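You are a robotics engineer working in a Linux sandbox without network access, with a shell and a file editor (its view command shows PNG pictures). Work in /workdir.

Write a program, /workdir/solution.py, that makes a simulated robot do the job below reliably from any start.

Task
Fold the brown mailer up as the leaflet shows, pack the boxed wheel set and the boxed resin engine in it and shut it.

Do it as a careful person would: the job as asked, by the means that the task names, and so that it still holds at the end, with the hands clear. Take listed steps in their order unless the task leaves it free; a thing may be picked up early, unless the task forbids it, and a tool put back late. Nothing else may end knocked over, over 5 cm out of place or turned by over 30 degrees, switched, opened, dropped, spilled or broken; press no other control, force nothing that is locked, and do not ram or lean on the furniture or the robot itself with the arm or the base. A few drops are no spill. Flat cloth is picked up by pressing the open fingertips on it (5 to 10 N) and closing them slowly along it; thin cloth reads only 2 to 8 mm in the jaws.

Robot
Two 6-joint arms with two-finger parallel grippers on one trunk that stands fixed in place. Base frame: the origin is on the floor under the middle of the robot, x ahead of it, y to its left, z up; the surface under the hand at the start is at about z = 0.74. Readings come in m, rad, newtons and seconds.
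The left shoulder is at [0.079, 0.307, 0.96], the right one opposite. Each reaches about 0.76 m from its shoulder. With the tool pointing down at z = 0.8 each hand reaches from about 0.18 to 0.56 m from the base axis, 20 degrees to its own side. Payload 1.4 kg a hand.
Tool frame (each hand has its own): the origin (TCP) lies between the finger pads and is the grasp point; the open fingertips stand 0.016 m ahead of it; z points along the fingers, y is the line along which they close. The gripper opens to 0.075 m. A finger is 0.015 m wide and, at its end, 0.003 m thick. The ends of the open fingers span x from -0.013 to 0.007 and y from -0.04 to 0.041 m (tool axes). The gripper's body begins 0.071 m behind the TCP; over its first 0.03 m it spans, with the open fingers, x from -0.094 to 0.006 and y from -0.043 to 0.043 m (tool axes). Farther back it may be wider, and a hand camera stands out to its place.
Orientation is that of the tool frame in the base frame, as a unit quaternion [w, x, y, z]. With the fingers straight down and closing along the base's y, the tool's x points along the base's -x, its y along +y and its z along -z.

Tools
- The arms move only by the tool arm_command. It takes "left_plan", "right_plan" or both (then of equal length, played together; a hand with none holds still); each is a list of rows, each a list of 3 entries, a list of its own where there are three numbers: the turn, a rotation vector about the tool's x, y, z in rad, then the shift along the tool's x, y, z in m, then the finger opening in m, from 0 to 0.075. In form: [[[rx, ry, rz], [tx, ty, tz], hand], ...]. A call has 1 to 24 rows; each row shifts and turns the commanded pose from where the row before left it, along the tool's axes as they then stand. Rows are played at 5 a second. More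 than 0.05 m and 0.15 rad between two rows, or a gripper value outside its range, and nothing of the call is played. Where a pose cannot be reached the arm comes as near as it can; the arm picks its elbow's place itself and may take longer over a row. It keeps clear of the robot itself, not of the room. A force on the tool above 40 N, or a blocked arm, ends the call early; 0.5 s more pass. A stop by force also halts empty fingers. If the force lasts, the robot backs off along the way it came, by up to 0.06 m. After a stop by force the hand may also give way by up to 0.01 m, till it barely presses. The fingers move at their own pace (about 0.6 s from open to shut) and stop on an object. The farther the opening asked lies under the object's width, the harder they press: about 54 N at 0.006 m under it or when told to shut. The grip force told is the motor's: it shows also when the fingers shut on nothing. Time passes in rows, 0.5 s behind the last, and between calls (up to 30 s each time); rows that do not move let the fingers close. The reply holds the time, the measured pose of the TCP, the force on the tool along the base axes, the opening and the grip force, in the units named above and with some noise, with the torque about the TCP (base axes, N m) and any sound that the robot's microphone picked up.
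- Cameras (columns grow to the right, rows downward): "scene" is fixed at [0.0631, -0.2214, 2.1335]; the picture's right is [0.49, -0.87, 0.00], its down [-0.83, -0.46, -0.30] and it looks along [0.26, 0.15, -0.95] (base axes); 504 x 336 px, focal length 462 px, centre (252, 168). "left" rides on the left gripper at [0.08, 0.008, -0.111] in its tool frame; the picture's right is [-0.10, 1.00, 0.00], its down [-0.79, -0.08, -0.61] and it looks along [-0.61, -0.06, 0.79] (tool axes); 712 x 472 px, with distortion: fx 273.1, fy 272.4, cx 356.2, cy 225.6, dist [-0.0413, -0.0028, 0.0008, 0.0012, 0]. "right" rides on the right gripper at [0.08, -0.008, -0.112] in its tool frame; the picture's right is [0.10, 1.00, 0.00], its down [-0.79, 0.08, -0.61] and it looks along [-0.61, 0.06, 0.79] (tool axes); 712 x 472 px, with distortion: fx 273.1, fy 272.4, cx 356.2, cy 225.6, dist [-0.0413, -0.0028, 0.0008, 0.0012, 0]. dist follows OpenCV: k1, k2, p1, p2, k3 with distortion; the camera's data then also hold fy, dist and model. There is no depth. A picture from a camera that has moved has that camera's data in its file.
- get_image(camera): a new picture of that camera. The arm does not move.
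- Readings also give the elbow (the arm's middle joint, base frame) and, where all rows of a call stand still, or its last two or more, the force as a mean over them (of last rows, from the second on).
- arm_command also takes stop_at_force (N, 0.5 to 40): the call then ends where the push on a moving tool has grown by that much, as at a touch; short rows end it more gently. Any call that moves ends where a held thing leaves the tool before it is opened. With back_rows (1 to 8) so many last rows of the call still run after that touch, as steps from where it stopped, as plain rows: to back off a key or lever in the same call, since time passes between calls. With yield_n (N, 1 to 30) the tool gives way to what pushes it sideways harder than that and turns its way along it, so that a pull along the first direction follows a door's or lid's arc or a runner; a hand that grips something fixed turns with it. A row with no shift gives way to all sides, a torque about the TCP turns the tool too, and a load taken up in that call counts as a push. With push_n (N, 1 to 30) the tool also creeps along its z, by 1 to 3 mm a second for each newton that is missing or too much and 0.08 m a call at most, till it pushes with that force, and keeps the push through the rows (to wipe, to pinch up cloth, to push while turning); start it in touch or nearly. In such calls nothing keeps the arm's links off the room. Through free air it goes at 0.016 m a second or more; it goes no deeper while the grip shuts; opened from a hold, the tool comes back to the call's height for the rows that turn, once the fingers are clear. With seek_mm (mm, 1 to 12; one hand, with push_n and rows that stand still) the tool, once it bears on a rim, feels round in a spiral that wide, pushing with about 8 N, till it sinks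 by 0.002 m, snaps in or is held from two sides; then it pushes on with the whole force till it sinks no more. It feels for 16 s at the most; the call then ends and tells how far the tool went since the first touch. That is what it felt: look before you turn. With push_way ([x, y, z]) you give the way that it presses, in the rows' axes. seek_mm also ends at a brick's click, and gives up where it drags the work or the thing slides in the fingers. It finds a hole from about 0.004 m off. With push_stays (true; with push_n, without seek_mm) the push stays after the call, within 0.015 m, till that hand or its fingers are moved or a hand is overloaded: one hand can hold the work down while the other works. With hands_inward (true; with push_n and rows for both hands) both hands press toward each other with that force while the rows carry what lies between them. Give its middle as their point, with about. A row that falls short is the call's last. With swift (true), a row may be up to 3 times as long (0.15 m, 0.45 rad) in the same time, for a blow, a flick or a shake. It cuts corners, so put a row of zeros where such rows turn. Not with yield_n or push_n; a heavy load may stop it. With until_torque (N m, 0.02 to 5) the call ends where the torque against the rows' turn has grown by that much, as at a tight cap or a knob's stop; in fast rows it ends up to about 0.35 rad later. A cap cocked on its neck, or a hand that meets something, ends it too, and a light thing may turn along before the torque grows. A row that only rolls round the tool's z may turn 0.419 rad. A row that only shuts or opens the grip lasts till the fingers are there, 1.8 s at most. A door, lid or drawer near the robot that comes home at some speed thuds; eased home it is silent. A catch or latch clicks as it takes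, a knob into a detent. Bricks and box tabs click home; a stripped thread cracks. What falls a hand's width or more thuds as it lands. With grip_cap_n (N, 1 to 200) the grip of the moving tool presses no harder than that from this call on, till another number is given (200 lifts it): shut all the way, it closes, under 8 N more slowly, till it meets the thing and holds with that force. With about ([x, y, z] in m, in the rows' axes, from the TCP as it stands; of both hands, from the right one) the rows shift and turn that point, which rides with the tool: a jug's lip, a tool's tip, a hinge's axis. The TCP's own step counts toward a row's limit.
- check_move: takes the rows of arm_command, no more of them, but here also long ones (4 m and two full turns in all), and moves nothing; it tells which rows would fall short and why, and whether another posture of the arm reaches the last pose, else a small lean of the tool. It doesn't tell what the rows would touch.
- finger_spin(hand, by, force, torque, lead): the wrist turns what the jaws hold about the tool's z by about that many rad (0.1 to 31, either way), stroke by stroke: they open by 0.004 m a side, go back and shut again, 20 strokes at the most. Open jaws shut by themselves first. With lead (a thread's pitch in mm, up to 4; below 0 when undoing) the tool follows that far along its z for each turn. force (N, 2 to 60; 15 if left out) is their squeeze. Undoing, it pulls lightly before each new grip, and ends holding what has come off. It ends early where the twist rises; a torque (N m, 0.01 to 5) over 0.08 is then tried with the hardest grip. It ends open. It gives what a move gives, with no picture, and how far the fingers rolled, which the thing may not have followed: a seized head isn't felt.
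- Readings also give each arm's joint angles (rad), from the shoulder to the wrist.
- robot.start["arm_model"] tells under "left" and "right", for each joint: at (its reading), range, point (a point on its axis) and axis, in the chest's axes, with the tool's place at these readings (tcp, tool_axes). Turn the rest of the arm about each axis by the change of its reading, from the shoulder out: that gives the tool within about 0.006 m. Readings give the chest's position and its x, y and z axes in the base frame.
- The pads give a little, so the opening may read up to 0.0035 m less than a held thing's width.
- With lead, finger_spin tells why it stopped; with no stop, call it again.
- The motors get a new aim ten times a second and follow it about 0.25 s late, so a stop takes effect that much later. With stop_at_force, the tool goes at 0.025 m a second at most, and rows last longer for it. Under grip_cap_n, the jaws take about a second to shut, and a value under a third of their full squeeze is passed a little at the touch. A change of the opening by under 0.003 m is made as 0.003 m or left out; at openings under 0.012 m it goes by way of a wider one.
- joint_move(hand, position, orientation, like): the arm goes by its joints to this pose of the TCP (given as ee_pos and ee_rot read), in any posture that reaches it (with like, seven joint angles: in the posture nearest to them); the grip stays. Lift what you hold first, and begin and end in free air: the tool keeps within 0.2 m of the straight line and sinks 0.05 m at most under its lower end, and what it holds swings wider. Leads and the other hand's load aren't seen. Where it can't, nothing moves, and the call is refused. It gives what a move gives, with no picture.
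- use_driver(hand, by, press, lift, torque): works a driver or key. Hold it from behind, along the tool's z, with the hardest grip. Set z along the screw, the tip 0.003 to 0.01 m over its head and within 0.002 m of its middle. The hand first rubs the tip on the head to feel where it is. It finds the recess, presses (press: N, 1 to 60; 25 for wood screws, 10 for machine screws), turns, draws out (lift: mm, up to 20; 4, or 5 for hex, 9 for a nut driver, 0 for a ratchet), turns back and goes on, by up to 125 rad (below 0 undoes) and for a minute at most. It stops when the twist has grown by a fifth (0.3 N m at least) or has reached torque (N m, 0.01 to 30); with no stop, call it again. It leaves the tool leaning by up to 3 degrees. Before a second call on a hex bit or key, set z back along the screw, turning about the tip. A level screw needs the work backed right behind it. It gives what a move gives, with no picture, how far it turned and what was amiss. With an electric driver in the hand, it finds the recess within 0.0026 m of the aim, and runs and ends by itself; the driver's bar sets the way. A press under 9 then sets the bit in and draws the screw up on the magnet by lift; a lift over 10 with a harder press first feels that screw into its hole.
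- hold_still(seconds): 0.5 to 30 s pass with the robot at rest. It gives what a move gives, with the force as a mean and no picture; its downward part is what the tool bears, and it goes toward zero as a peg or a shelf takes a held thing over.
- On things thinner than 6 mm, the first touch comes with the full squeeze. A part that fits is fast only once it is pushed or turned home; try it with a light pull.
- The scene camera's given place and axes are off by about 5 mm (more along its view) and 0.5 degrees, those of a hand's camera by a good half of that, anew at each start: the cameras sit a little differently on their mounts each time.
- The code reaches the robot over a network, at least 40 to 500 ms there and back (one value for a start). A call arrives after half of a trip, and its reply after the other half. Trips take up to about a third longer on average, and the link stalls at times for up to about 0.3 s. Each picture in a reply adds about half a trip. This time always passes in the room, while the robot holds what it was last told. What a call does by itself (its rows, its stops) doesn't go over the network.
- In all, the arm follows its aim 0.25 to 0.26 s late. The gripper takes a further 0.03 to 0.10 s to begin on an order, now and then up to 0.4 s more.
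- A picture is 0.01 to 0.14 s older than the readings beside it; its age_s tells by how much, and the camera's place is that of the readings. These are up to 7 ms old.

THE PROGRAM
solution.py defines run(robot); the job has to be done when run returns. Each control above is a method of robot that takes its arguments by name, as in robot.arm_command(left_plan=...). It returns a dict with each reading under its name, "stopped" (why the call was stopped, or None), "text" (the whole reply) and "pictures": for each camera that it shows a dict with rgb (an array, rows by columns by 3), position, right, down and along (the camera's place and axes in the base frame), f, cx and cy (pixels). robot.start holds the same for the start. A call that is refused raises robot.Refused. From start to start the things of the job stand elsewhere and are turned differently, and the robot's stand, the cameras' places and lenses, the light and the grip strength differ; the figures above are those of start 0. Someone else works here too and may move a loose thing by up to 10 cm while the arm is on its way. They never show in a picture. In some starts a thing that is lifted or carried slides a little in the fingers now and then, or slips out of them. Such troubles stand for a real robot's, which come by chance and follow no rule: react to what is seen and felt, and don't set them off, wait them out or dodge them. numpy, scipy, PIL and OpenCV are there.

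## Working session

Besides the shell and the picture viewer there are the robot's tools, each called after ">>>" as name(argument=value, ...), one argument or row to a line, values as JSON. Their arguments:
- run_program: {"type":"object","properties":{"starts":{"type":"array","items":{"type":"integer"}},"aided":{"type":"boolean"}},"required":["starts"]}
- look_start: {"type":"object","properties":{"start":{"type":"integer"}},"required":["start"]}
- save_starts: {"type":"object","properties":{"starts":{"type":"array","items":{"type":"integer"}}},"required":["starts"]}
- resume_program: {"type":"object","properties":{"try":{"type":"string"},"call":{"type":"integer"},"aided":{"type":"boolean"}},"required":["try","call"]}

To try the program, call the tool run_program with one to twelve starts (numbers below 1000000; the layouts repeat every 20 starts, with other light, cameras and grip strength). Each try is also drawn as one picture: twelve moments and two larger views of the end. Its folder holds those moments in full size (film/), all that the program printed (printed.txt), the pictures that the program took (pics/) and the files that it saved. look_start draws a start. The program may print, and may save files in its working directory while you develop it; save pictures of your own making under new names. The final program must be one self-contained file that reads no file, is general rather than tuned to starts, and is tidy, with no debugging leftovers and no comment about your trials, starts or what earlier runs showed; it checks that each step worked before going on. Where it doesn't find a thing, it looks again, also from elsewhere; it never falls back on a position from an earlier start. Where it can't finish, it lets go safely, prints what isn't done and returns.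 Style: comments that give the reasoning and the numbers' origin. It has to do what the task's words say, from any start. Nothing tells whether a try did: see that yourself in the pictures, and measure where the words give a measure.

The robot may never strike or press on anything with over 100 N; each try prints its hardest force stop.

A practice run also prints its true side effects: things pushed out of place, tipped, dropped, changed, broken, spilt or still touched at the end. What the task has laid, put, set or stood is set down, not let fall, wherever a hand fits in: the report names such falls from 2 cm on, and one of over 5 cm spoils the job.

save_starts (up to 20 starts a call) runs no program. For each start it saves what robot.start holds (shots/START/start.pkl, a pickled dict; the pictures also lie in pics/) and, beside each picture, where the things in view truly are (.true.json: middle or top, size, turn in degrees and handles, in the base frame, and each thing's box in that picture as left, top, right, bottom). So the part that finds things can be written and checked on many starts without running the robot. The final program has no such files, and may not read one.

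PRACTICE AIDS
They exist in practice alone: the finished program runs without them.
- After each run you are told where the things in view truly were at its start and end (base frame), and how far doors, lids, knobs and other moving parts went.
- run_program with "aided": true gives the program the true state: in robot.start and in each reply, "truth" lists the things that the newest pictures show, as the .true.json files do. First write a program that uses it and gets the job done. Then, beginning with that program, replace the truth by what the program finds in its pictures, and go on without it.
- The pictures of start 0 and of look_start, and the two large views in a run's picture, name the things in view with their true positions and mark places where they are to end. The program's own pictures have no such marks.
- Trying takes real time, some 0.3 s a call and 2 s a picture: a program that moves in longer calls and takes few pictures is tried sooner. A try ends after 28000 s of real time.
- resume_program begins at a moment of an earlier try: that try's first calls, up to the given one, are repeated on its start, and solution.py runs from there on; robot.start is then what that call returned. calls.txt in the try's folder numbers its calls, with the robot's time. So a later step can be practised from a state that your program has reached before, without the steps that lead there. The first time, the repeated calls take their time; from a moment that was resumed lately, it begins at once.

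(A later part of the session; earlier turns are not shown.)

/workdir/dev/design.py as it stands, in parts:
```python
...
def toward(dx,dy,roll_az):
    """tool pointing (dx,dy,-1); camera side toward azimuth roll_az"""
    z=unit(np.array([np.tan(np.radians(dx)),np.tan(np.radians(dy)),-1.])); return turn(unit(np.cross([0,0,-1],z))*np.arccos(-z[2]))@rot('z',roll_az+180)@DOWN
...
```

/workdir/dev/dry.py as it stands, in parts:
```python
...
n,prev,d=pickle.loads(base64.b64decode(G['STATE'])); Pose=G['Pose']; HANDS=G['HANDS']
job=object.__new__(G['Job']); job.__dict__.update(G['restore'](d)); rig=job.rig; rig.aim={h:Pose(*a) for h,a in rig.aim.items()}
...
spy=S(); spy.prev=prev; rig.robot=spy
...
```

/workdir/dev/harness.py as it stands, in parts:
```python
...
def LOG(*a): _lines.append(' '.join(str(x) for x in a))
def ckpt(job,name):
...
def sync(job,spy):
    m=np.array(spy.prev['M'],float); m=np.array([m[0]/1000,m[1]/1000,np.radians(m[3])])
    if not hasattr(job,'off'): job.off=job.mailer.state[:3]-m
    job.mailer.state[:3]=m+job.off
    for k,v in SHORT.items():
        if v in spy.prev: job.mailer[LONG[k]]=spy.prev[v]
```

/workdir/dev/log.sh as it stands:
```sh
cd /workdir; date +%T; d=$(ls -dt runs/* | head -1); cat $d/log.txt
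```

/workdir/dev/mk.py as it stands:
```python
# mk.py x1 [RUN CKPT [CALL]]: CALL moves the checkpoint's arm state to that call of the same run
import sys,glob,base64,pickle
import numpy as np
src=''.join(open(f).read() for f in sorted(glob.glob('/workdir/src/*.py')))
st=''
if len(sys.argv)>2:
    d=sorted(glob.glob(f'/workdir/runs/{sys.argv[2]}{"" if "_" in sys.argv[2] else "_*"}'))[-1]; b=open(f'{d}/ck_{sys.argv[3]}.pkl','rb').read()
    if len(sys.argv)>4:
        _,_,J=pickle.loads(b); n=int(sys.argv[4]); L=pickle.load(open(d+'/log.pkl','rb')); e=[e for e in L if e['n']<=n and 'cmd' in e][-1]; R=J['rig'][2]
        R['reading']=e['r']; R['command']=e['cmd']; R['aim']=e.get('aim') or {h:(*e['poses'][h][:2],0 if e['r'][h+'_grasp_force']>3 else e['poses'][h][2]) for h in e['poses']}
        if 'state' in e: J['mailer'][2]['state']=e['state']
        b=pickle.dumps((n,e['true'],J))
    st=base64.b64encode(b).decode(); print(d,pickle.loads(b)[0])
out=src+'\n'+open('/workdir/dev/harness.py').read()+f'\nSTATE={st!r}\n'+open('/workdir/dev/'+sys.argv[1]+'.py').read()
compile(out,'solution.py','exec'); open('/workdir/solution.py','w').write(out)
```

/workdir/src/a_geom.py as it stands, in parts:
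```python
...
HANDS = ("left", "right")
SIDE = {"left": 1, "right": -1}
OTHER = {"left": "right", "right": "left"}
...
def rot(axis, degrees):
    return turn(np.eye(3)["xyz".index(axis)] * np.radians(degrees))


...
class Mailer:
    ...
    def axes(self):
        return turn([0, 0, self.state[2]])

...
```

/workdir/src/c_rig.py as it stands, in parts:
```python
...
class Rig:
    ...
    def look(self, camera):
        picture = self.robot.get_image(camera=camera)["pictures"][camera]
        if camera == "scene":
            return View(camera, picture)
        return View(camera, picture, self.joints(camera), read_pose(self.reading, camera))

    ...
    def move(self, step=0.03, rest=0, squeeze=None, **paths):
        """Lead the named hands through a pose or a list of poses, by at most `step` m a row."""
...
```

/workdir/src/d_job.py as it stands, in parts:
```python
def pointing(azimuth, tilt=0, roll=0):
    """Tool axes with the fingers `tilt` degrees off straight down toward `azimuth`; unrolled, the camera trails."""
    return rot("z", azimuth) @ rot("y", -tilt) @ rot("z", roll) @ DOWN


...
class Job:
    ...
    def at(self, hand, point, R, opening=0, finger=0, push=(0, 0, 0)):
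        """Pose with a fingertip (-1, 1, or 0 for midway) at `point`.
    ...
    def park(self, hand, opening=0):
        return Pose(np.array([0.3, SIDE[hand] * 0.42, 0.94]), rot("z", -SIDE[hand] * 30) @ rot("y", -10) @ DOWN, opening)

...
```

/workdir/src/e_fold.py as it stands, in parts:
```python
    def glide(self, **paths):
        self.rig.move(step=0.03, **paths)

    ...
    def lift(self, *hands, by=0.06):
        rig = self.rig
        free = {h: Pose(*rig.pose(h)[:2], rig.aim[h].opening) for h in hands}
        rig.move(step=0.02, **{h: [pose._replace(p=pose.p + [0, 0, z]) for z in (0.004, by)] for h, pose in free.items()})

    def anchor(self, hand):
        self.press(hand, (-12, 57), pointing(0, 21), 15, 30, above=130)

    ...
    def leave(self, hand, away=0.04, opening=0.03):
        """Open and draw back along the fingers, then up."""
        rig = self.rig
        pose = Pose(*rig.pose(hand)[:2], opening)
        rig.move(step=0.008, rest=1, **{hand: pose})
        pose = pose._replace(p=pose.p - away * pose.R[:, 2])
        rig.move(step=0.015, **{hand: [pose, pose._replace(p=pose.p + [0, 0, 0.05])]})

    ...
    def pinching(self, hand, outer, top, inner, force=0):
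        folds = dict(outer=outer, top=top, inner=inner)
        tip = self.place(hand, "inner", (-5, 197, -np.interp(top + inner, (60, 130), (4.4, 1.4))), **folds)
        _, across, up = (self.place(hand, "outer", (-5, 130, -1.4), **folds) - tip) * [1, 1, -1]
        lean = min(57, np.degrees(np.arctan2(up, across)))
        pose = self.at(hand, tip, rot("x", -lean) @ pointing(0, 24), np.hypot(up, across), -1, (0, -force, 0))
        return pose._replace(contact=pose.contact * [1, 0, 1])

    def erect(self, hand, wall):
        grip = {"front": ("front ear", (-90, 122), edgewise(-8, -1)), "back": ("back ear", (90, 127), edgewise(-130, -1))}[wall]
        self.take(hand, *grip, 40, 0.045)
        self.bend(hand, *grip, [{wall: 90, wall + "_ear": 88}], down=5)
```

>>> resume_program(
  try="041_start16",
  call=190,
  aided=true,
)

```text
start 16: the program ran to its end; ended at 539 s after 37 calls; force stops 0; side effects: swap mailer is still touched; swap mailer left roll is still touched; swap mailer left inner is still touched; picture: runs/067_start16/film.png
truly, at the start (base frame, m): brown mailer middle [0.39, -0.045, 0.741], turned -90.0 degrees; boxed wheel set middle [0.571, 0.189, 0.749], turned -130.0 degrees; brown mailer inside top [0.394, -0.045, 0.743], turned -90.0 degrees; boxed resin engine middle [0.573, -0.282, 0.749], turned -49.0 degrees; brown mailer right inner wall middle [0.39, -0.239, 0.741], turned to 0.0 degrees (shut 90.0, open 0.0); brown mailer right wall top middle [0.39, -0.205, 0.741], turned to 0.0 degrees (shut 90.0, open 0.0); brown mailer right front ear middle [0.303, -0.16, 0.741], turned to -0.0 degrees (shut 90.0, open 0.0); brown mailer left inner wall middle [0.389, 0.149, 0.741], turned to 0.0 degrees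 (shut 90.0, open 0.0); folded blue t-shirt middle [0.56, 0.653, 0.771], turned -89.0 degrees; brown mailer right outer wall middle [0.39, -0.17, 0.741], turned to -0.0 degrees (shut 90.0, open 0.0); folded blue t-shirt middle [0.563, 0.657, 0.75], turned -91.0 degrees; brown mailer left wall top middle [0.389, 0.115, 0.741], turned to 0.0 degrees (shut 90.0, open 0.0)
truly, at the end (base frame, m): brown mailer middle [0.388, -0.015, 0.741], turned -91.0 degrees; boxed wheel set middle [0.571, 0.189, 0.749], turned -130.0 degrees; brown mailer inside top [0.392, -0.015, 0.743], turned -91.0 degrees; boxed resin engine middle [0.573, -0.282, 0.749], turned -49.0 degrees; brown mailer left wall top middle [0.39, 0.074, 0.808], turned to 10.1 degrees (shut 90.0, open 0.0); brown mailer left inner wall middle [0.389, 0.045, 0.798], turned to 101.1 degrees (shut 90.0, open 0.0); brown mailer left outer wall middle [0.39, 0.076, 0.773], turned to 93.3 degrees (shut 90.0, open 0.0); brown mailer right front ear middle [0.336, -0.115, 0.778], turned to 64.6 degrees (shut 90.0, open 0.0); brown mailer right outer wall middle [0.385, -0.131, 0.764], turned to 45.3 degrees (shut 90.0, open 0.0); brown mailer left front ear middle [0.343, 0.073, 0.779], turned to 97.0 degrees (shut 90.0, open 0.0); brown mailer left back ear middle [0.438, 0.071, 0.78], turned to 96.7 degrees (shut 90.0, open 0.0); brown mailer front wall middle [0.318, -0.014, 0.77], turned to 64.3 degrees (shut 90.0, open 0.0); brown mailer right back ear middle [0.435, -0.117, 0.779], turned to 64.6 degrees (shut 90.0, open 0.0); brown mailer right wall top middle [0.384, -0.155, 0.789], turned to 0.7 degrees (shut 90.0, open 0.0); brown mailer back wall middle [0.458, -0.017, 0.77], turned to 63.0 degrees (shut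 90.0, open 0.0); brown mailer right inner wall middle [0.384, -0.17, 0.82], turned to 20.9 degrees (shut 90.0, open 0.0)
truly, parts that move: brown mailer right inner wall turns from 90 (shut) to 0 (open) degrees: 0 at the start, 0 to 31.6 on the way, 20.9 at the end; brown mailer right wall top turns from 90 (shut) to 0 (open) degrees: 0 at the start, -1.5 to 4.8 on the way, 0.7 at the end; brown mailer right front ear turns from 90 (shut) to 0 (open) degrees: -0 at the start, -0 to 89 on the way, 64.6 at the end; brown mailer left inner wall turns from 90 (shut) to 0 (open) degrees: 0 at the start, 0 to 106 on the way, 101.1 at the end; brown mailer right outer wall turns from 90 (shut) to 0 (open) degrees: -0 at the start, -0 to 88.9 on the way, 45.3 at the end; brown mailer left wall top turns from 90 (shut) to 0 (open) degrees: 0 at the start, -1.3 to 15.7 on the way, 10.1 at the end; brown mailer right lid wing turns from 90 (shut) to 0 (open) degrees: 0.2 at the start, 0.2 to 0.2 on the way, 0.2 at the end; brown mailer right back ear turns from 90 (shut) to 0 (open) degrees: 64.7 at the start, 64.6 to 89 on the way, 64.6 at the end
EXC
```

```bash
cd /workdir && sh dev/log.sh
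```

```text
19:02:53
191  L -8,-38,12|-8,37,12 F-0.1,-0.0,0.7 g75/0  
192  L -9,-37,1|-8,37,2 F-0.0,-0.3,-10.4 g75/0 M=(344,-57,0,2,0) 
193  L -12,-40,1|-12,35,1 F2.6,2.3,-10.6 g75/0 M=(384,-12,0,0,0) F=78 B=72 L=0 rt=-1 
194  L -7,-39,110|-6,36,111 F0.4,-0.1,0.0 g75/0 M=(385,-11,0,0,0) 
195  L -90,434,182 F-0.0,-0.2,1.1 R -93,410,186 F0.3,0.1,-1.8  
196  L -13,41,13|-13,72,13 F-0.1,-0.2,0.2 g31/0  
197  L -13,42,-0|-13,73,0 F-0.2,-0.2,-14.8 g31/0  
198  R -19,232,37|-19,249,12 F1.7,-2.7,-1.6 g30/0  
199  R -19,185,26 F0.7,-1.8,-1.2 g2/57 ri=32 rt=5 ro=5 
200  R -17,86,99 F0.4,-3.3,-1.3 g2/56 ri=12 rt=0 F=69 rfe=89 ro=89 rbe=89 B=66 
201  R -17,86,99 F0.4,-3.3,-1.3 g2/57  
202  R -18,144,85 F0.7,-1.1,-1.6 g2/57 ri=21 rt=1 ro=53 rfe=72 rbe=70 
203  R -19,122,92|-20,171,78 F0.4,-0.6,-1.2 g50/0 rfe=68 ro=46 rbe=66 
204  R -33,131,177|-33,180,164 F-0.1,-0.1,-0.3 g50/0  
205  L -12,41,120|-12,72,120 F0.1,-0.1,0.2 g31/0  
206  L -88,434,184 F0.1,0.0,-0.5 R -94,409,185 F0.2,0.3,-1.2  
207  R -15,44,14|-16,75,14 F-0.2,-0.1,-0.3 g31/0  
208  R -17,45,1|-17,76,1 F0.3,-0.2,-15.9 g31/0  
209  L -15,227,38|-15,244,13 F0.1,0.6,0.8 g30/0 rbe=65 
210  L -15,184,25 F0.0,-0.1,1.0 g2/57 li=31 lt=4 lo=7 
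211  L -15,85,96 F-0.5,-4.2,-0.0 g2/57 M=(386,-11,1,-1,0) li=13 lt=-1 rfe=67 lfe=90 F=68 lo=91 lbe=90 
212  L -16,85,96 F-0.5,-4.2,-0.0 g2/57 M=(386,-11,0,-1,0) 
213  L -16,141,84 F0.1,-0.2,0.2 g2/57 M=(385,-10,0,0,0) li=19 lfe=74 lo=57 lbe=72 
214  L -16,117,91|-15,165,77 F0.2,0.0,-0.2 g50/0 li=21 lfe=68 lo=47 lbe=66 
215  L -30,127,175|-29,176,162 F-0.6,0.3,0.9 g50/0  
CKPT raised 215
216  L -5,180,87|-5,217,31 F0.3,0.2,0.6 g67/0  
217  L -5,149,86|-5,186,30 F-1.2,2.4,1.2 g67/0 li=27 lt=2 lo=50 lfe=70 lbe=68 B=65 
218  L -5,103,104|-5,139,48 F-0.1,0.2,0.5 g67/0 lt=3 li=31 rfe=66 lo=74 lfe=82 lbe=82 
219  L -5,64,97|-4,96,46 F0.1,-0.2,-0.2 g61/0 lt=7 li=40 lo=90 lfe=90 lbe=90 
220  L -2,58,88|-2,91,42 F-0.3,-0.3,-0.8 g56/1 lt=8 li=44 lo=95 lfe=103 lbe=102 
221  L -2,54,82|-0,89,46 F0.2,-2.4,-1.4 g50/0 lt=11 li=49 lo=97 lfe=107 lbe=106 
CKPT up 221
222  L -1,53,72|0,87,47 F0.6,-3.2,-2.4 g42/3 lt=16 li=62 lo=98 rfe=65 lfe=110 lbe=108 F=66 
223  L -0,55,62|1,86,48 F0.8,-3.2,-3.2 g34/2 lt=15 li=84 lfe=111 lbe=109 F=65 B=63 
224  L 2,65,62|2,86,57 F2.8,-5.1,-10.0 g21/3 M=(386,-13,0,0,0) lt=10 li=100 lo=96 lfe=103 ro=45 lbe=102 F=64 {'stopped': 'stopped in row 4 (left hand): the held thing left the tool; the commanded pose is now the measured one'}
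225  L 2,59,60|2,81,55 F1.9,-3.7,-7.1 g23/10 R -17,44,0|-17,75,1 F0.3,-0.0,-15.5 g31/0 M=(386,-14,0,0,0) lt=11 li=98 lo=98 lfe=107 lbe=106 
226  L 2,62,60|2,82,60 F2.7,-2.5,-10.0 g20/22 lt=5 li=106 lo=96 lfe=105 lbe=104 
227  L 8,72,66|8,84,67 F2.4,7.5,-8.8 g12/1 M=(388,-15,0,-1,0) lt=10 li=101 lo=93 lfe=97 lbe=97 {'left hand out of reach, approached as far as the arm can': 'row 5 (row 5: the arm would meet the other arm; short by 0.001 m and 0.052 rad)'}
[('experiment', 'rig.move(step=0.006,**{h:job.pinching(h,*a)})'), ('move', 'self.play({h: rows + rows[-1:] * rest for h, rows in poses.i'), ('play', 'raise Trouble(f"a move ended early: {stop}")')] Trouble('a move ended early: left hand out of reach, approached as far as the arm can')
CKPT end 227
```

```bash
cd /workdir && python3 - <<'E'
s=open('src/e_fold.py').read()
s=s.replace("(-5, 197, -np.interp(top + inner, (60, 130), (4.4, 1.4)))","(-5, 199, -1.4)")
s+='''
    def seat(self, hand):
        rig, other = self.rig, OTHER[hand]

        def prop(y, z, opening, down=0):
            return self.at(other, (-3, -y, z), rot("x", -48) @ pointing(0, 24), opening, 1, (0, 0, -down))

        def ridge(z, force=0):
            return self.at(hand, (-22, 87, z), toward(18, -16, 145), push=(0, 0, -force))

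        self.glide(**{other: [prop(-30, 130, 15), prop(20, 70, 15)]})
        rig.move(step=0.01, **{other: [prop(50, 20, 15), prop(68, 10, 15)]})
        rig.move(step=0.004, rest=2, **{other: [prop(68, 4, 15), prop(68, 4, 15, 10), prop(68, 4, 27, 10)]})
        rig.move(step=0.01, **{hand: [self.at(hand, (-5, 90, z), pointing(0, 24), 22) for z in (35, 35, 35, 85)] + [ridge(85)]})
        rig.move(step=0.004, rest=2, **{hand: [ridge(69), ridge(67, 8)]})
        for force in (22, 26, 30, 34):
            rig.move(step=0.004, rest=4, **{hand: ridge(65, force)})
            if "click" in rig.reading.get("heard", ""):
                break
        rig.move(step=0.004, rest=4, **{hand: ridge(65, force + 2)})
        self.lift(hand)
        rig.move(step=0.006, **{other: [prop(68, 4, 12, 10), prop(68, 6, 12)]})
        self.glide(**{other: [prop(50, 20, 12), prop(20, 70, 12), prop(-30, 130, 12)]})
'''
open('src/e_fold.py','w').write(s)
E
cat > dev/x1.py <<'E'
def experiment(job,spy):
    rig=job.rig; at=job.at
    spy.verbose=True; sync(job,spy)
    for h in HANDS:
        o=OTHER[h]
        if h=='right': job.anchor(o); sync(job,spy)
        P=job.pinching(h,47,2,20); out=job.mailer.axes[:,1]*SIDE[h]
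        job.glide(**{h:[P._replace(p=P.p+0.05*out+[0,0,0.05]),P._replace(p=P.p+0.03*out)]})
        rig.move(step=0.01,**{h:[job.pinching(h,*a) for a in((47,2,20),(70,4,32),(87,6,45))]})
        rig.move(step=0.008,rest=2,**{h:[job.pinching(h,*a) for a in((88,8,65),(88,9,86))]})
        if h=='left':
            job.lift(o,by=0.12); sync(job,spy); spy.verbose=False
            job.erect(o,'front'); LOG(spy.prev); job.leave(o,0.03,0.04); sync(job,spy)
            job.erect(o,'back'); sync(job,spy); spy.verbose=True; LOG(spy.prev)
        ckpt(job,h+'up')
        for a in((90,10,102,1),(90,13,116,1),(90,20,128,1),(90,35,130,1),(90,55,123)):
            rig.move(step=0.006,**{h:job.pinching(h,*a)})
            if h=='right' and a[1]==20: job.lift(o,by=0.12); job.glide(**{o:job.park(o)})
        rig.move(step=0.004,rest=5,**{h:at(h,(-5,90,35),pointing(0,24),0,0,(0,0,-3))})
        if h=='left': job.leave(o,0.02,0.04)
        sync(job,spy); ckpt(job,h+'pinched')
        job.seat(h); job.glide(**{k:job.park(k) for k in HANDS}); sync(job,spy); ckpt(job,h)
        if spy.prev[h[0]+'t']<80: break
    rig.look('scene')
E
python3 dev/mk.py x1 067 raised && python3 dev/dry.py | grep -v "near l:l[it]" | cut -c1-130
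```

```text
/workdir/runs/067_start16 215
near l:L:4(palm@81) rig.move(step=0.006,**{h:job.pinching(h,*a)})
near l:L:5(palm@82) l:lw:4(palm@81) rig.move(step=0.006,**{h:job.pinching(h,*a)})
near l:L:4(palm@81) l:lw:4(palm@82) rig.move(step=0.006,**{h:job.pinching(h,*a)})
body 82 gap 4 (32, 'l4') rig.move(step=0.006,**{h:job.pinching(h,*a)})
near l:L:4(palm@82) l:lw:5(palm@81) rig.move(step=0.004,rest=5,**{h:at(h,(-5,90,35),po
body 77 gap 10 (35, 'l4') rig.move(step=0.004,rest=5,**{h:at(h,(-5,90,35),po
near l:L:4(palm@82) l:lw:5(palm@81) r:F:-9(u+1@75) r:rfe:3(u+1@65) r:ro:-4(u-1@50) r:rt:-5(u-1@50) r:ri:-4(u-1@57) and: pose}) < i
near l:L:4(palm@82) l:lw:5(palm@81) se._replace < if h=='left': job.leave(o,0.02,0.04)
near l:L:4(palm@82) l:lw:5(palm@81) r:L:3(palm@84) r:T:3(palm@83) r:rw:3(palm@83) job.seat(h); job.glide(**{k:job.park(k) for k in
near l:L:4(palm@82) l:lw:5(palm@81) r:F:3(palm@118) r:B:3(palm@83) r:L:3(palm@83) job.seat(h); job.glide(**{k:job.park(k) for k in
body 79 gap 14 (45, 'r3') rig.move(step=0.01, **{other: [prop(50, 20, 15), p < job.seat(h); job.glide(**{k:job.park(k) for k in H
near l:L:4(palm@82) l:lw:5(palm@81) r:F:3(palm@118) r:B:3(palm@84) r:L:3(palm@83) job.seat(h); job.glide(**{k:job.park(k) for k in
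body 51 gap 15 (50, 'r3') rig.move(step=0.004, rest=2, **{other: [prop(68, 4 < job.seat(h); job.glide(**{k:job.park(k) for k in H
near r:F:3(palm@118) r:B:3(palm@84) r:L:3(palm@83) job.seat(h); job.glide(**{k:job.park(k) for k in H
dry ok, 85 s
```

```bash
cd /workdir; ls; ls src dev; wc -l src/*.py dev/*.py solution.py; cat dev/x1.py
```

```text
dev
pics
runs
shots
solution.py
src
start0
v
dev:
d1.py
dbg.py
design.py
dry.py
e1.py
e2.py
fit1.pkl
fit1.py
fit2.py
fitk.py
fitkeep.py
fitkeep2.py
fric.py
handshape.py
harness.py
keep.pkl
keepfit.pkl
keepmodel.py
kin.py
layouts.py
layouts2.py
lib0.py
load.py
log.sh
mk.py
model0.py
show.py
t_cal.py
vis0.py
why.py
x1.py
x2.py

src:
a_geom.py
b_vision.py
c_rig.py
d_job.py
e_fold.py
   265 src/a_geom.py
   241 src/b_vision.py
   161 src/c_rig.py
    74 src/d_job.py
   135 src/e_fold.py
     8 dev/d1.py
    14 dev/dbg.py
    85 dev/design.py
    49 dev/dry.py
    21 dev/e1.py
    29 dev/e2.py
    18 dev/fit1.py
    34 dev/fit2.py
    21 dev/fitk.py
    41 dev/fitkeep.py
    17 dev/fitkeep2.py
    13 dev/fric.py
    17 dev/handshape.py
    93 dev/harness.py
     5 dev/keepmodel.py
    43 dev/kin.py
    19 dev/layouts.py
    12 dev/layouts2.py
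    72 dev/lib0.py
     8 dev/load.py
    15 dev/mk.py
    65 dev/model0.py
    15 dev/show.py
    21 dev/t_cal.py
    18 dev/vis0.py
    11 dev/why.py
    24 dev/x1.py
    12 dev/x2.py
   996 solution.py
  2672 total
def experiment(job,spy):
    rig=job.rig; at=job.at
    spy.verbose=True; sync(job,spy)
    for h in HANDS:
        o=OTHER[h]
        if h=='right': job.anchor(o); sync(job,spy)
        P=job.pinching(h,47,2,20); out=job.mailer.axes[:,1]*SIDE[h]
        job.glide(**{h:[P._replace(p=P.p+0.05*out+[0,0,0.05]),P._replace(p=P.p+0.03*out)]})
        rig.move(step=0.01,**{h:[job.pinching(h,*a) for a in((47,2,20),(70,4,32),(87,6,45))]})
        rig.move(step=0.008,rest=2,**{h:[job.pinching(h,*a) for a in((88,8,65),(88,9,86))]})
        if h=='left':
            job.lift(o,by=0.12); sync(job,spy); spy.verbose=False
            job.erect(o,'front'); LOG(spy.prev); job.leave(o,0.03,0.04); sync(job,spy)
            job.erect(o,'back'); sync(job,spy); spy.verbose=True; LOG(spy.prev)
        ckpt(job,h+'up')
        for a in((90,10,102,1),(90,13,116,1),(90,20,128,1),(90,35,130,1),(90,55,123)):
            rig.move(step=0.006,**{h:job.pinching(h,*a)})
            if h=='right' and a[1]==20: job.lift(o,by=0.12); job.glide(**{o:job.park(o)})
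        rig.move(step=0.004,rest=5,**{h:at(h,(-5,90,35),pointing(0,24),0,0,(0,0,-3))})
        if h=='left': job.leave(o,0.02,0.04)
        sync(job,spy); ckpt(job,h+'pinched')
        job.seat(h); job.glide(**{k:job.park(k) for k in HANDS}); sync(job,spy); ckpt(job,h)
        if spy.prev[h[0]+'t']<80: break
    rig.look('scene')
```

```bash
cd /workdir; cat src/a_geom.py src/c_rig.py
```

```text
import itertools
import re
from typing import NamedTuple

import cv2
import numpy as np
from scipy.ndimage import gaussian_filter1d
from scipy.spatial.transform import Rotation

HANDS = ("left", "right")
SIDE = {"left": 1, "right": -1}
OTHER = {"left": "right", "right": "left"}
TABLE = 0.74                      # table top; the calibration refers each arm to it
DOWN = np.diag([-1.0, 1.0, -1.0])  # fingers straight down, closing along y
OPEN = 0.075
MM = 0.001
CAMERA = np.array([0.08, 0.0, -0.111])   # a hand camera's place in its tool frame


# --------------------------------------------------------------------------- geometry

def turn(vector):
    """Rotation matrix of a rotation vector."""
    return cv2.Rodrigues(np.asarray(vector, float))[0]


def rot(axis, degrees):
    return turn(np.eye(3)["xyz".index(axis)] * np.radians(degrees))


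def rotvec(matrix):
    return Rotation.from_matrix(matrix).as_rotvec()


def unit(v):
    return v / (np.linalg.norm(v, axis=-1, keepdims=True) + 1e-12)


def dot(a, b):
    return (a * b).sum(-1)


def read_pose(reply, hand):
    w, x, y, z = reply[hand + "_ee_rot"]
    return np.array(reply[hand + "_ee_pos"]), Rotation.from_quat([x, y, z, w]).as_matrix()


class Arm:
    """Kinematics of one arm, and a linear model of how its true pose differs from the read one."""

    JOINTS = [0, 1, 3, 4, 5, 6]   # the third of the seven readings is a dummy
    # Spread of the error terms: six joint zeros, sag of four joints, shift and tilt of the arm's foot.
    SPREAD = np.r_[np.radians([0.7, 1.0, 1.0, 3.5, 3.0, 3.0]), np.radians([0.5, 0.4, 0.6, 0.6]),
                   0.013, 0.011, 0.008, np.radians([0.8, 1.2])]
    STIFFNESS = np.array([80, 80, 80, 10, 10, 10])   # N m / rad: motor torque over the joint's lag
    DRAG = np.radians([0.17, 0.4, 0.35, 0.25, 0.25, 0.28])   # friction leaves a joint this far behind

    def __init__(self, model, chest):
        j = self.JOINTS
        self.q0 = np.array(model["at"])[j]
        self.limits = np.array(model["range"])[j]
        self.points = np.array(model["point"])[j] + chest
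        self.axes = unit(np.array(model["axis"])[j])
        self.tcp = np.array(model["tcp"]) + chest
        self.tool = turn(rotvec(np.array(model["tool_axes"]).T))

    def forward(self, q):
        """TCP, tool axes, and a point and the direction of each joint's axis."""
        R, t, points, axes = np.eye(3), np.zeros(3), [], []
        for point, axis, angle in zip(self.points, self.axes, q - self.q0):
            points.append(R @ point + t)
            axes.append(R @ axis)
            R = R @ turn(axis * angle)
            t = points[-1] - R @ point
        return R @ self.tcp + t, R @ self.tool, np.array(points), np.array(axes)

    def inverse(self, p, R, q):
        """Joint angles for a pose, starting from q, and by how much (m) they miss it."""
        low, high = (self.limits + [0.03, -0.03]).T
        for _ in range(30):
            p1, R1, points, axes = self.forward(q)
            miss = np.r_[p - p1, 0.2 * rotvec(R @ R1.T)]
            J = np.vstack([np.cross(axes, p1 - points).T, 0.2 * axes.T])
            J = J * np.where(J.T @ miss > 0, q < high, q > low)
            step = np.linalg.solve(J.T @ J + 1e-4 * np.eye(6), J.T @ miss)
            if np.abs(step).max() < 2e-4:
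                break
            q = np.clip(q + step * min(1.0, 0.4 / np.abs(step).max()), low, high)
        return q, np.linalg.norm(miss)

    def jacobian(self, q, at):
        """Shift of the point `at` and turn of the tool for each joint's turn."""
        _, _, points, axes = self.forward(q)
        return np.vstack([np.cross(axes, at - points).T, axes.T])

    def lead(self, q, at, force):
        """The joint angles to command so that the soft arm stands at q and pushes with `force` at `at`."""
        q = q + force @ self.jacobian(q, at)[:3] / self.STIFFNESS
        return np.clip(q, self.limits[:, 0] + 0.03, self.limits[:, 1] - 0.03)

    def error_basis(self, q, at):
        """Shift of the point `at` and turn of the tool for each error term."""
        _, R, points, axes = self.forward(q)
        J = self.jacobian(q, at)
        # A joint sags with the lever of the hand's weight, here as a share of the longest lever.
        lever = dot(axes, np.cross(points[5] - points, [0, 0, -1.0]))[1:5] / [0.45, 0.3, 0.11, 0.04]
        tilt = np.vstack([np.cross(np.eye(3)[:2], at - points[0]).T, np.eye(3)[:, :2]])
        return np.hstack([J, J[:, 1:5] * lever, np.eye(6)[:, :3], tilt])


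# --------------------------------------------------------------------------- the mailer

# Mailer frame: origin on the table under the middle of the bottom, x toward the lid, y to the left.
# Sizes in mm, as measured on the flat blank.
CARD = 2.8
HALF_X, HALF_Y, WALL = 56.5, 93.3, 63.0


def _panels():
    """name: (parent, point on the crease, its axis, outline); a fold counts positive inward."""
    def both(points):
        return points + [(x, -y) for x, y in points[::-1]]

    panels = {
        "bottom": (None, (0, 0), (0, 0), both([(-56.5, 93.3), (56.5, 93.3)])),
        "front": ("bottom", (-56.5, 0), (0, 1), both([(-119.4, 90), (-56.5, 90)])),
        "back": ("bottom", (56.5, 0), (0, -1), both([(56.5, 90), (119.4, 90)])),
        "lid": ("back", (119.4, 0), (0, -1), both([(119.4, 83), (229.2, 83)])),
        "flap": ("lid", (229.2, 0), (0, -1), both([(229.2, 82), (262, 82), (273, 79), (281, 71), (284, 60)])),
    }
    ear = [(58.5, 90), (58.5, 140), (62, 143.5), (100.5, 143.5), (114, 120), (117, 90)]
    wing = [(120.5, 83), (123, 99), (131, 112), (144, 124), (166, 139), (200, 139.5), (220, 83)]
    for hand, s in SIDE.items():
        for name, parent, y0, outline in (
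                ("front ear", "front", 90, [(-x, y) for x, y in ear]),
                ("back ear", "back", 90, ear),
                ("outer", "bottom", 93.3, [(-56.5, 93.3), (-56.5, 156.3), (56.5, 156.3), (56.5, 93.3)]),
                ("top", hand + " outer", 156.3, [(-54, 156.3), (-53.5, 163.1), (53.5, 163.1), (54, 156.3)]),
                ("inner", hand + " top", 163.1, [(-53.5, 163.1), (-50.5, 225), (50.5, 225), (53.5, 163.1)]),
                ("wing", "lid", 83, wing)):
            panels[f"{hand} {name}"] = (parent, (0, s * y0), (s, 0), [(x, s * y) for x, y in outline])
    return panels


PANELS = _panels()
NAMES = list(PANELS)


def panel_name(hand, name):
    """The full name of a panel; of a pair, the one on that hand's side."""
    name = name.replace("_", " ")
    return name if name in PANELS else f"{hand} {name}"


def _sides(name):
    """(start, end, outward normal) of each side of a panel's outline, in m."""
    corners = np.array([(x, y, 0) for x, y in PANELS[name][3]]) * MM
    for a, b in zip(corners, np.roll(corners, -1, 0)):
        normal = unit(np.cross(b - a, [0, 0, 1]))
        yield a, b, normal * np.sign(normal @ (a - corners.mean(0)))


def _marks():
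    """Points every 4 mm along cut edges and creases: panel, place, outward normal, is-crease."""
    def on_crease(point, name):
        _, (x, y), axis, outline = PANELS[name]
        k = 1 if axis[0] else 0
        ends = [c[1 - k] for c in outline if c[k] == (x, y)[k]]
        return abs(point[k] / MM - (x, y)[k]) < 0.1 and min(ends) - 8 < point[1 - k] / MM < max(ends) + 8

    rows = []
    for i, name in enumerate(NAMES):
        children = [n for n in NAMES if PANELS[n][0] == name]
        for a, b, normal in _sides(name):
            count = int(np.linalg.norm(b - a) / 0.004)
            for share in (np.arange(count if count > 1 else 0) + 0.5) / max(count, 1):
                point = a + (b - a) * share
                if not any(on_crease(point, child) for child in children):
                    rows.append((i, point, normal, i > 0 and on_crease(point, name)))
    return [np.array(column) for column in zip(*rows)]


MARK_PANEL, MARK_AT, MARK_NORMAL, MARK_CREASE = _marks()
BOUNDS = [np.array([np.r_[n, -n @ a] for a, _, n in _sides(name)]) for name in NAMES]


def _carried(name, by):
    return name is not None and (name == by or _carried(PANELS[name][0], by))


CARRIES = np.array([[_carried(name, by) for name in NAMES] for by in NAMES])


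class Mailer:
    """state: x, y, yaw, then the fold angle (rad) of each panel but the bottom."""

    def __init__(self, x, y, yaw):
        self.state = np.r_[x, y, yaw, np.zeros(len(NAMES) - 1)]

    @staticmethod
    def index(name):
        return 2 + NAMES.index(name)

    def __getitem__(self, name):
        return float(np.degrees(self.state[self.index(name)]))

    def __setitem__(self, name, degrees):
        self.state[self.index(name)] = np.radians(degrees)

    def moved(self, change):
        other = Mailer(0, 0, 0)
        other.state = self.state + change
        return other

    def folded(self, hand, **folds):
        other = self.moved(0)
        for name, degrees in folds.items():
            other[panel_name(hand, name)] = degrees
        return other

    @property
    def axes(self):
        return turn([0, 0, self.state[2]])

    @property
    def origin(self):
        return np.array([self.state[0], self.state[1], TABLE])

    def frames(self):
        """For each panel the turn and shift that take its flat mid-plane to the base frame."""
        Rs, ts = [self.axes], [self.origin + [0, 0, CARD / 2 * MM]]
        for name in NAMES[1:]:
            parent, point, axis, _ = PANELS[name]
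            k, point = NAMES.index(parent), np.array([*point, 0]) * MM
            Rs.append(Rs[k] @ turn(np.array([*axis, 0]) * self.state[self.index(name)]))
            ts.append(ts[k] + Rs[k] @ point - Rs[-1] @ point)
        return np.array(Rs), np.array(ts)

    def marks(self, eye):
        """The marks that no panel hides from `eye`: index, place, outward normal, face normal."""
        Rs, ts = self.frames()
        R = Rs[MARK_PANEL]
        at = np.einsum("nij,nj->ni", R, MARK_AT) + ts[MARK_PANEL]
        seen = np.ones(len(at), bool)
        for Rk, tk, bounds in zip(Rs, ts, BOUNDS):
            a, e = (at - tk) @ Rk, (eye - tk) @ Rk
            behind = a[:, 2] * np.sign(e[2]) < -0.001
            hit = a + (e - a) * (a[:, 2] / (a[:, 2] - e[2] + 1e-12))[:, None]
            seen &= ~(behind & (hit @ bounds[:, :3].T + bounds[:, 3] < 0.002).all(1))
        k = np.flatnonzero(seen)
        return k, at[k], np.einsum("nij,nj->ni", R[k], MARK_NORMAL[k]), R[k, :, 2]

    def motion(self, k, at):
        """How the marks k move with each entry of the state: (marks, state, 3)."""
        Rs, ts = self.frames()
        out = np.zeros((len(k), len(self.state), 3))
        out[:, 0, 0] = out[:, 1, 1] = 1
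        out[:, 2] = np.cross([0, 0, 1], at - self.origin)
        for i, name in enumerate(NAMES[1:], 1):
            _, point, axis, _ = PANELS[name]
            pivot = Rs[i] @ [*point, 0] * MM + ts[i]
            out[:, 2 + i] = np.cross(Rs[i] @ [*axis, 0], at - pivot) * CARRIES[i, MARK_PANEL[k]][:, None]
        return out


# --------------------------------------------------------------------------- moving

class Trouble(Exception):
    """A step did not work."""


class Pose(NamedTuple):
    """TCP, tool axes and opening of a hand, and the force (N) to push with at `contact` (tool frame)."""
    p: np.ndarray
    R: np.ndarray
    opening: float
    push: np.ndarray = np.zeros(3)
    contact: np.ndarray = np.zeros(3)

    def toward(self, other, share):
        """Part of the way to another pose, with the contact point going in a straight line."""
        p, _, opening, push, contact = (a + share * (b - a) for a, b in zip(self, other))
        R = self.R @ turn(share * rotvec(self.R.T @ other.R))
        return Pose(p + (self.R + share * (other.R - self.R) - R) @ contact, R, opening, push, contact)

    def rows_to(self, other, step):
        return max(np.linalg.norm(other.p - self.p) / step, abs(other.opening - self.opening) / (2 * step),
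                   np.linalg.norm(rotvec(self.R.T @ other.R)) / min(0.13, 10 * step),
                   np.linalg.norm(other.push - self.push) / min(4, 700 * step))


class Rig:
    """The two arms, moved by their true poses in the base frame."""

    # Corners of the hand in the tool frame: fingertips, palm and camera.
    OUTLINE = np.array([(x, s * y, z) for s in (-1, 1) for x, y, z in
                        ((4, 40, 16), (6, 55, -71), (-94, 55, -71), (105, 22, -102), (105, 22, -138))]) * MM

    def __init__(self, robot):
        self.robot, self.reading = robot, robot.start
        chest = np.array(robot.start["chest position"])
        self.arms = {h: Arm(robot.start["arm_model"][h], chest) for h in HANDS}
        self.calibration = Calibration(self.arms)
        self.command = {h: read_pose(robot.start, h) for h in HANDS}
        self.aim = {h: Pose(*self.command[h], OPEN) for h in HANDS}
        self.slack = {h: np.zeros(6) for h in HANDS}
        self.heard = []

    def joints(self, hand):
        return np.array(self.reading[hand + "_joint angles"])[Arm.JOINTS]

    def pose(self, hand):
        p, R = read_pose(self.reading, hand)
        shift, twist = self.calibration.error(hand, self.joints(hand))
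        return Pose(p + shift, twist @ R, self.reading[hand + "_grip_width"])

    def force(self, hand):
        """The force with which the contact point pushes, from how far the soft joints are bent."""
        arm, (p, R) = self.arms[hand], read_pose(self.reading, hand)
        q = arm.inverse(p, R, self.joints(hand))[0]
        bent = arm.inverse(*self.command[hand], q)[0] - q - self.slack[hand]
        return np.linalg.lstsq((arm.jacobian(q, p + R @ self.aim[hand].contact)[:3] / Arm.STIFFNESS).T, bent, rcond=None)[0]

    def look(self, camera):
        picture = self.robot.get_image(camera=camera)["pictures"][camera]
        if camera == "scene":
            return View(camera, picture)
        return View(camera, picture, self.joints(camera), read_pose(self.reading, camera))

    def ease(self, hand, poses):
        """Least room that the poses leave: degrees to a joint's end, or mm to the robot's own body."""
        arm, q, least = self.arms[hand], np.array([0, 0.2, 1.6, 1.3, 1.57, 0]), np.inf
        for p, R, opening, push, contact in poses:
            q, miss = arm.inverse(p, R, arm.inverse(p, R, q)[0])
            led = arm.lead(q, p + R @ contact, push)
            p, R, _, _ = arm.forward(led)
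            ends = np.degrees(np.minimum(led - arm.limits[:, 0], arm.limits[:, 1] - led)) - [0, 0, 20, 0, 10, 0]
            x, _, z = (p + self.OUTLINE @ R.T).T
            body = np.where(z > 0.88, np.hypot(np.maximum(x - 0.15, 0), z - 0.88), x - 0.15) - 0.015
            least = min(least, ends.min() - miss / MM, body.min() / MM)
        return least

    def solve(self, hand, pose, q):
        """The joint angles near q that truly put the hand at a pose, and by how much (m) they miss it."""
        for _ in range(2):
            shift, twist = self.calibration.error(hand, q)
            q, miss = self.arms[hand].inverse(pose.p - shift, twist.T @ pose.R, q)
        return q, miss

    def reaches(self, hand, pose):
        return self.solve(hand, pose, self.joints(hand))[1] < 0.001

    def plan(self, paths, step):
        """Commanded poses, row by row, that lead each hand through its poses; None if out of reach."""
        rows = {h: [] for h in paths}
        q, last = {h: self.joints(h) for h in paths}, dict(self.aim)
        slack = dict(self.slack)
        for goals in zip(*paths.values()):
            goals = dict(zip(paths, goals))
            count = 1 + int(max(last[h].rows_to(goal, step) for h, goal in goals.items()))
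            for (h, goal), i in itertools.product(goals.items(), range(count)):
                p, R, opening, push, contact = last[h].toward(goal, (i + 1) / count)
                before = q[h]
                for _ in range(2):
                    shift, twist = self.calibration.error(h, q[h])
                    q[h], miss = self.arms[h].inverse(p - shift, twist.T @ R, q[h])
                # Fast rows are in free air, where the nearest pose will do.
                if miss > (0.02 if step > 0.014 else 0.0015):
                    return None
                if rows[h]:
                    slack[h] = np.clip(slack[h] + 2 * (q[h] - before), -Arm.DRAG, Arm.DRAG)
                led = self.arms[h].lead(q[h] + slack[h], p - shift + R @ contact, push)
                rows[h].append(Pose(*self.arms[h].forward(led)[:2], opening))
            last.update(goals)
        self.slack = slack
        return rows

    def move(self, step=0.03, rest=0, squeeze=None, **paths):
        """Lead the named hands through a pose or a list of poses, by at most `step` m a row."""
        paths = {h: path if isinstance(path, list) else [path] for h, path in paths.items()}
        longest = max(map(len, paths.values()))
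        paths = {h: path + path[-1:] * (longest - len(path)) for h, path in paths.items()}
        poses = self.plan(paths, step)
        if poses is None:
            raise Trouble("a pose is out of reach")
        self.aim.update({h: path[-1] for h, path in paths.items()})
        self.play({h: rows + rows[-1:] * rest for h, rows in poses.items()}, squeeze)

    def sweep(self, most, step=0.01, **paths):
        """Move against a load: each leg pushes with the force felt on the last one, up to `most` N."""
        for goals in zip(*paths.values()):
            forces = {h: self.force(h) for h in paths}
            self.move(step, **{h: goal._replace(push=goal.push + forces[h] * min(1, most / (np.linalg.norm(forces[h]) + 1e-9)))
                               for h, goal in zip(paths, goals)})

    def play(self, poses, squeeze):
        """Send commanded poses, 24 to a call."""
        options = {"grip_cap_n": squeeze} if squeeze else {}
        while any(poses.values()):
            # After a stop the command starts again at the measured pose, so the way back may need several rows.
            now = {h: Pose(*self.command[h], poses[h][0].opening) for h in poses}
            count = int(max(now[h].rows_to(poses[h][0], 0.04) for h in poses))
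            poses = {h: [now[h].toward(rows[0], (i + 1) / (count + 1)) for i in range(count)] + rows
                     for h, rows in poses.items()}
            plans = {h + "_plan": [self.row(h, *pose[:3]) for pose in rows[:24]] for h, rows in poses.items()}
            self.reading, options = self.robot.arm_command(**plans, **options), {}
            stop = self.reading["stopped"] or next((key for key in self.reading if "out of reach" in key), None)
            if not stop:
                poses = {h: rows[24:] for h, rows in poses.items()}
                continue
            held = {h: Pose(*self.command[h], self.aim[h].opening) for h in HANDS}
            self.command = {h: read_pose(self.reading, h) for h in HANDS}
            # Card that swings between the fingers counts as a lost thing; that is no reason to give up.
            if "held thing left" not in stop:
                self.aim = {h: Pose(*self.pose(h)[:2], self.aim[h].opening) for h in HANDS}
                raise Trouble(f"a move ended early: {stop}")
            played = int(re.search(r"\d+", stop).group()) - 1
            left = max(map(len, poses.values())) - played
            poses = {h: poses[h][played:] if h in poses else [held[h]] * left for h in HANDS}

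    def row(self, hand, p, R, opening):
        p0, R0 = self.command[hand]
        self.command[hand] = p, R
        return [rotvec(R0.T @ R).tolist(), (R0.T @ (p - p0)).tolist(), float(np.clip(opening, 0, OPEN))]
```

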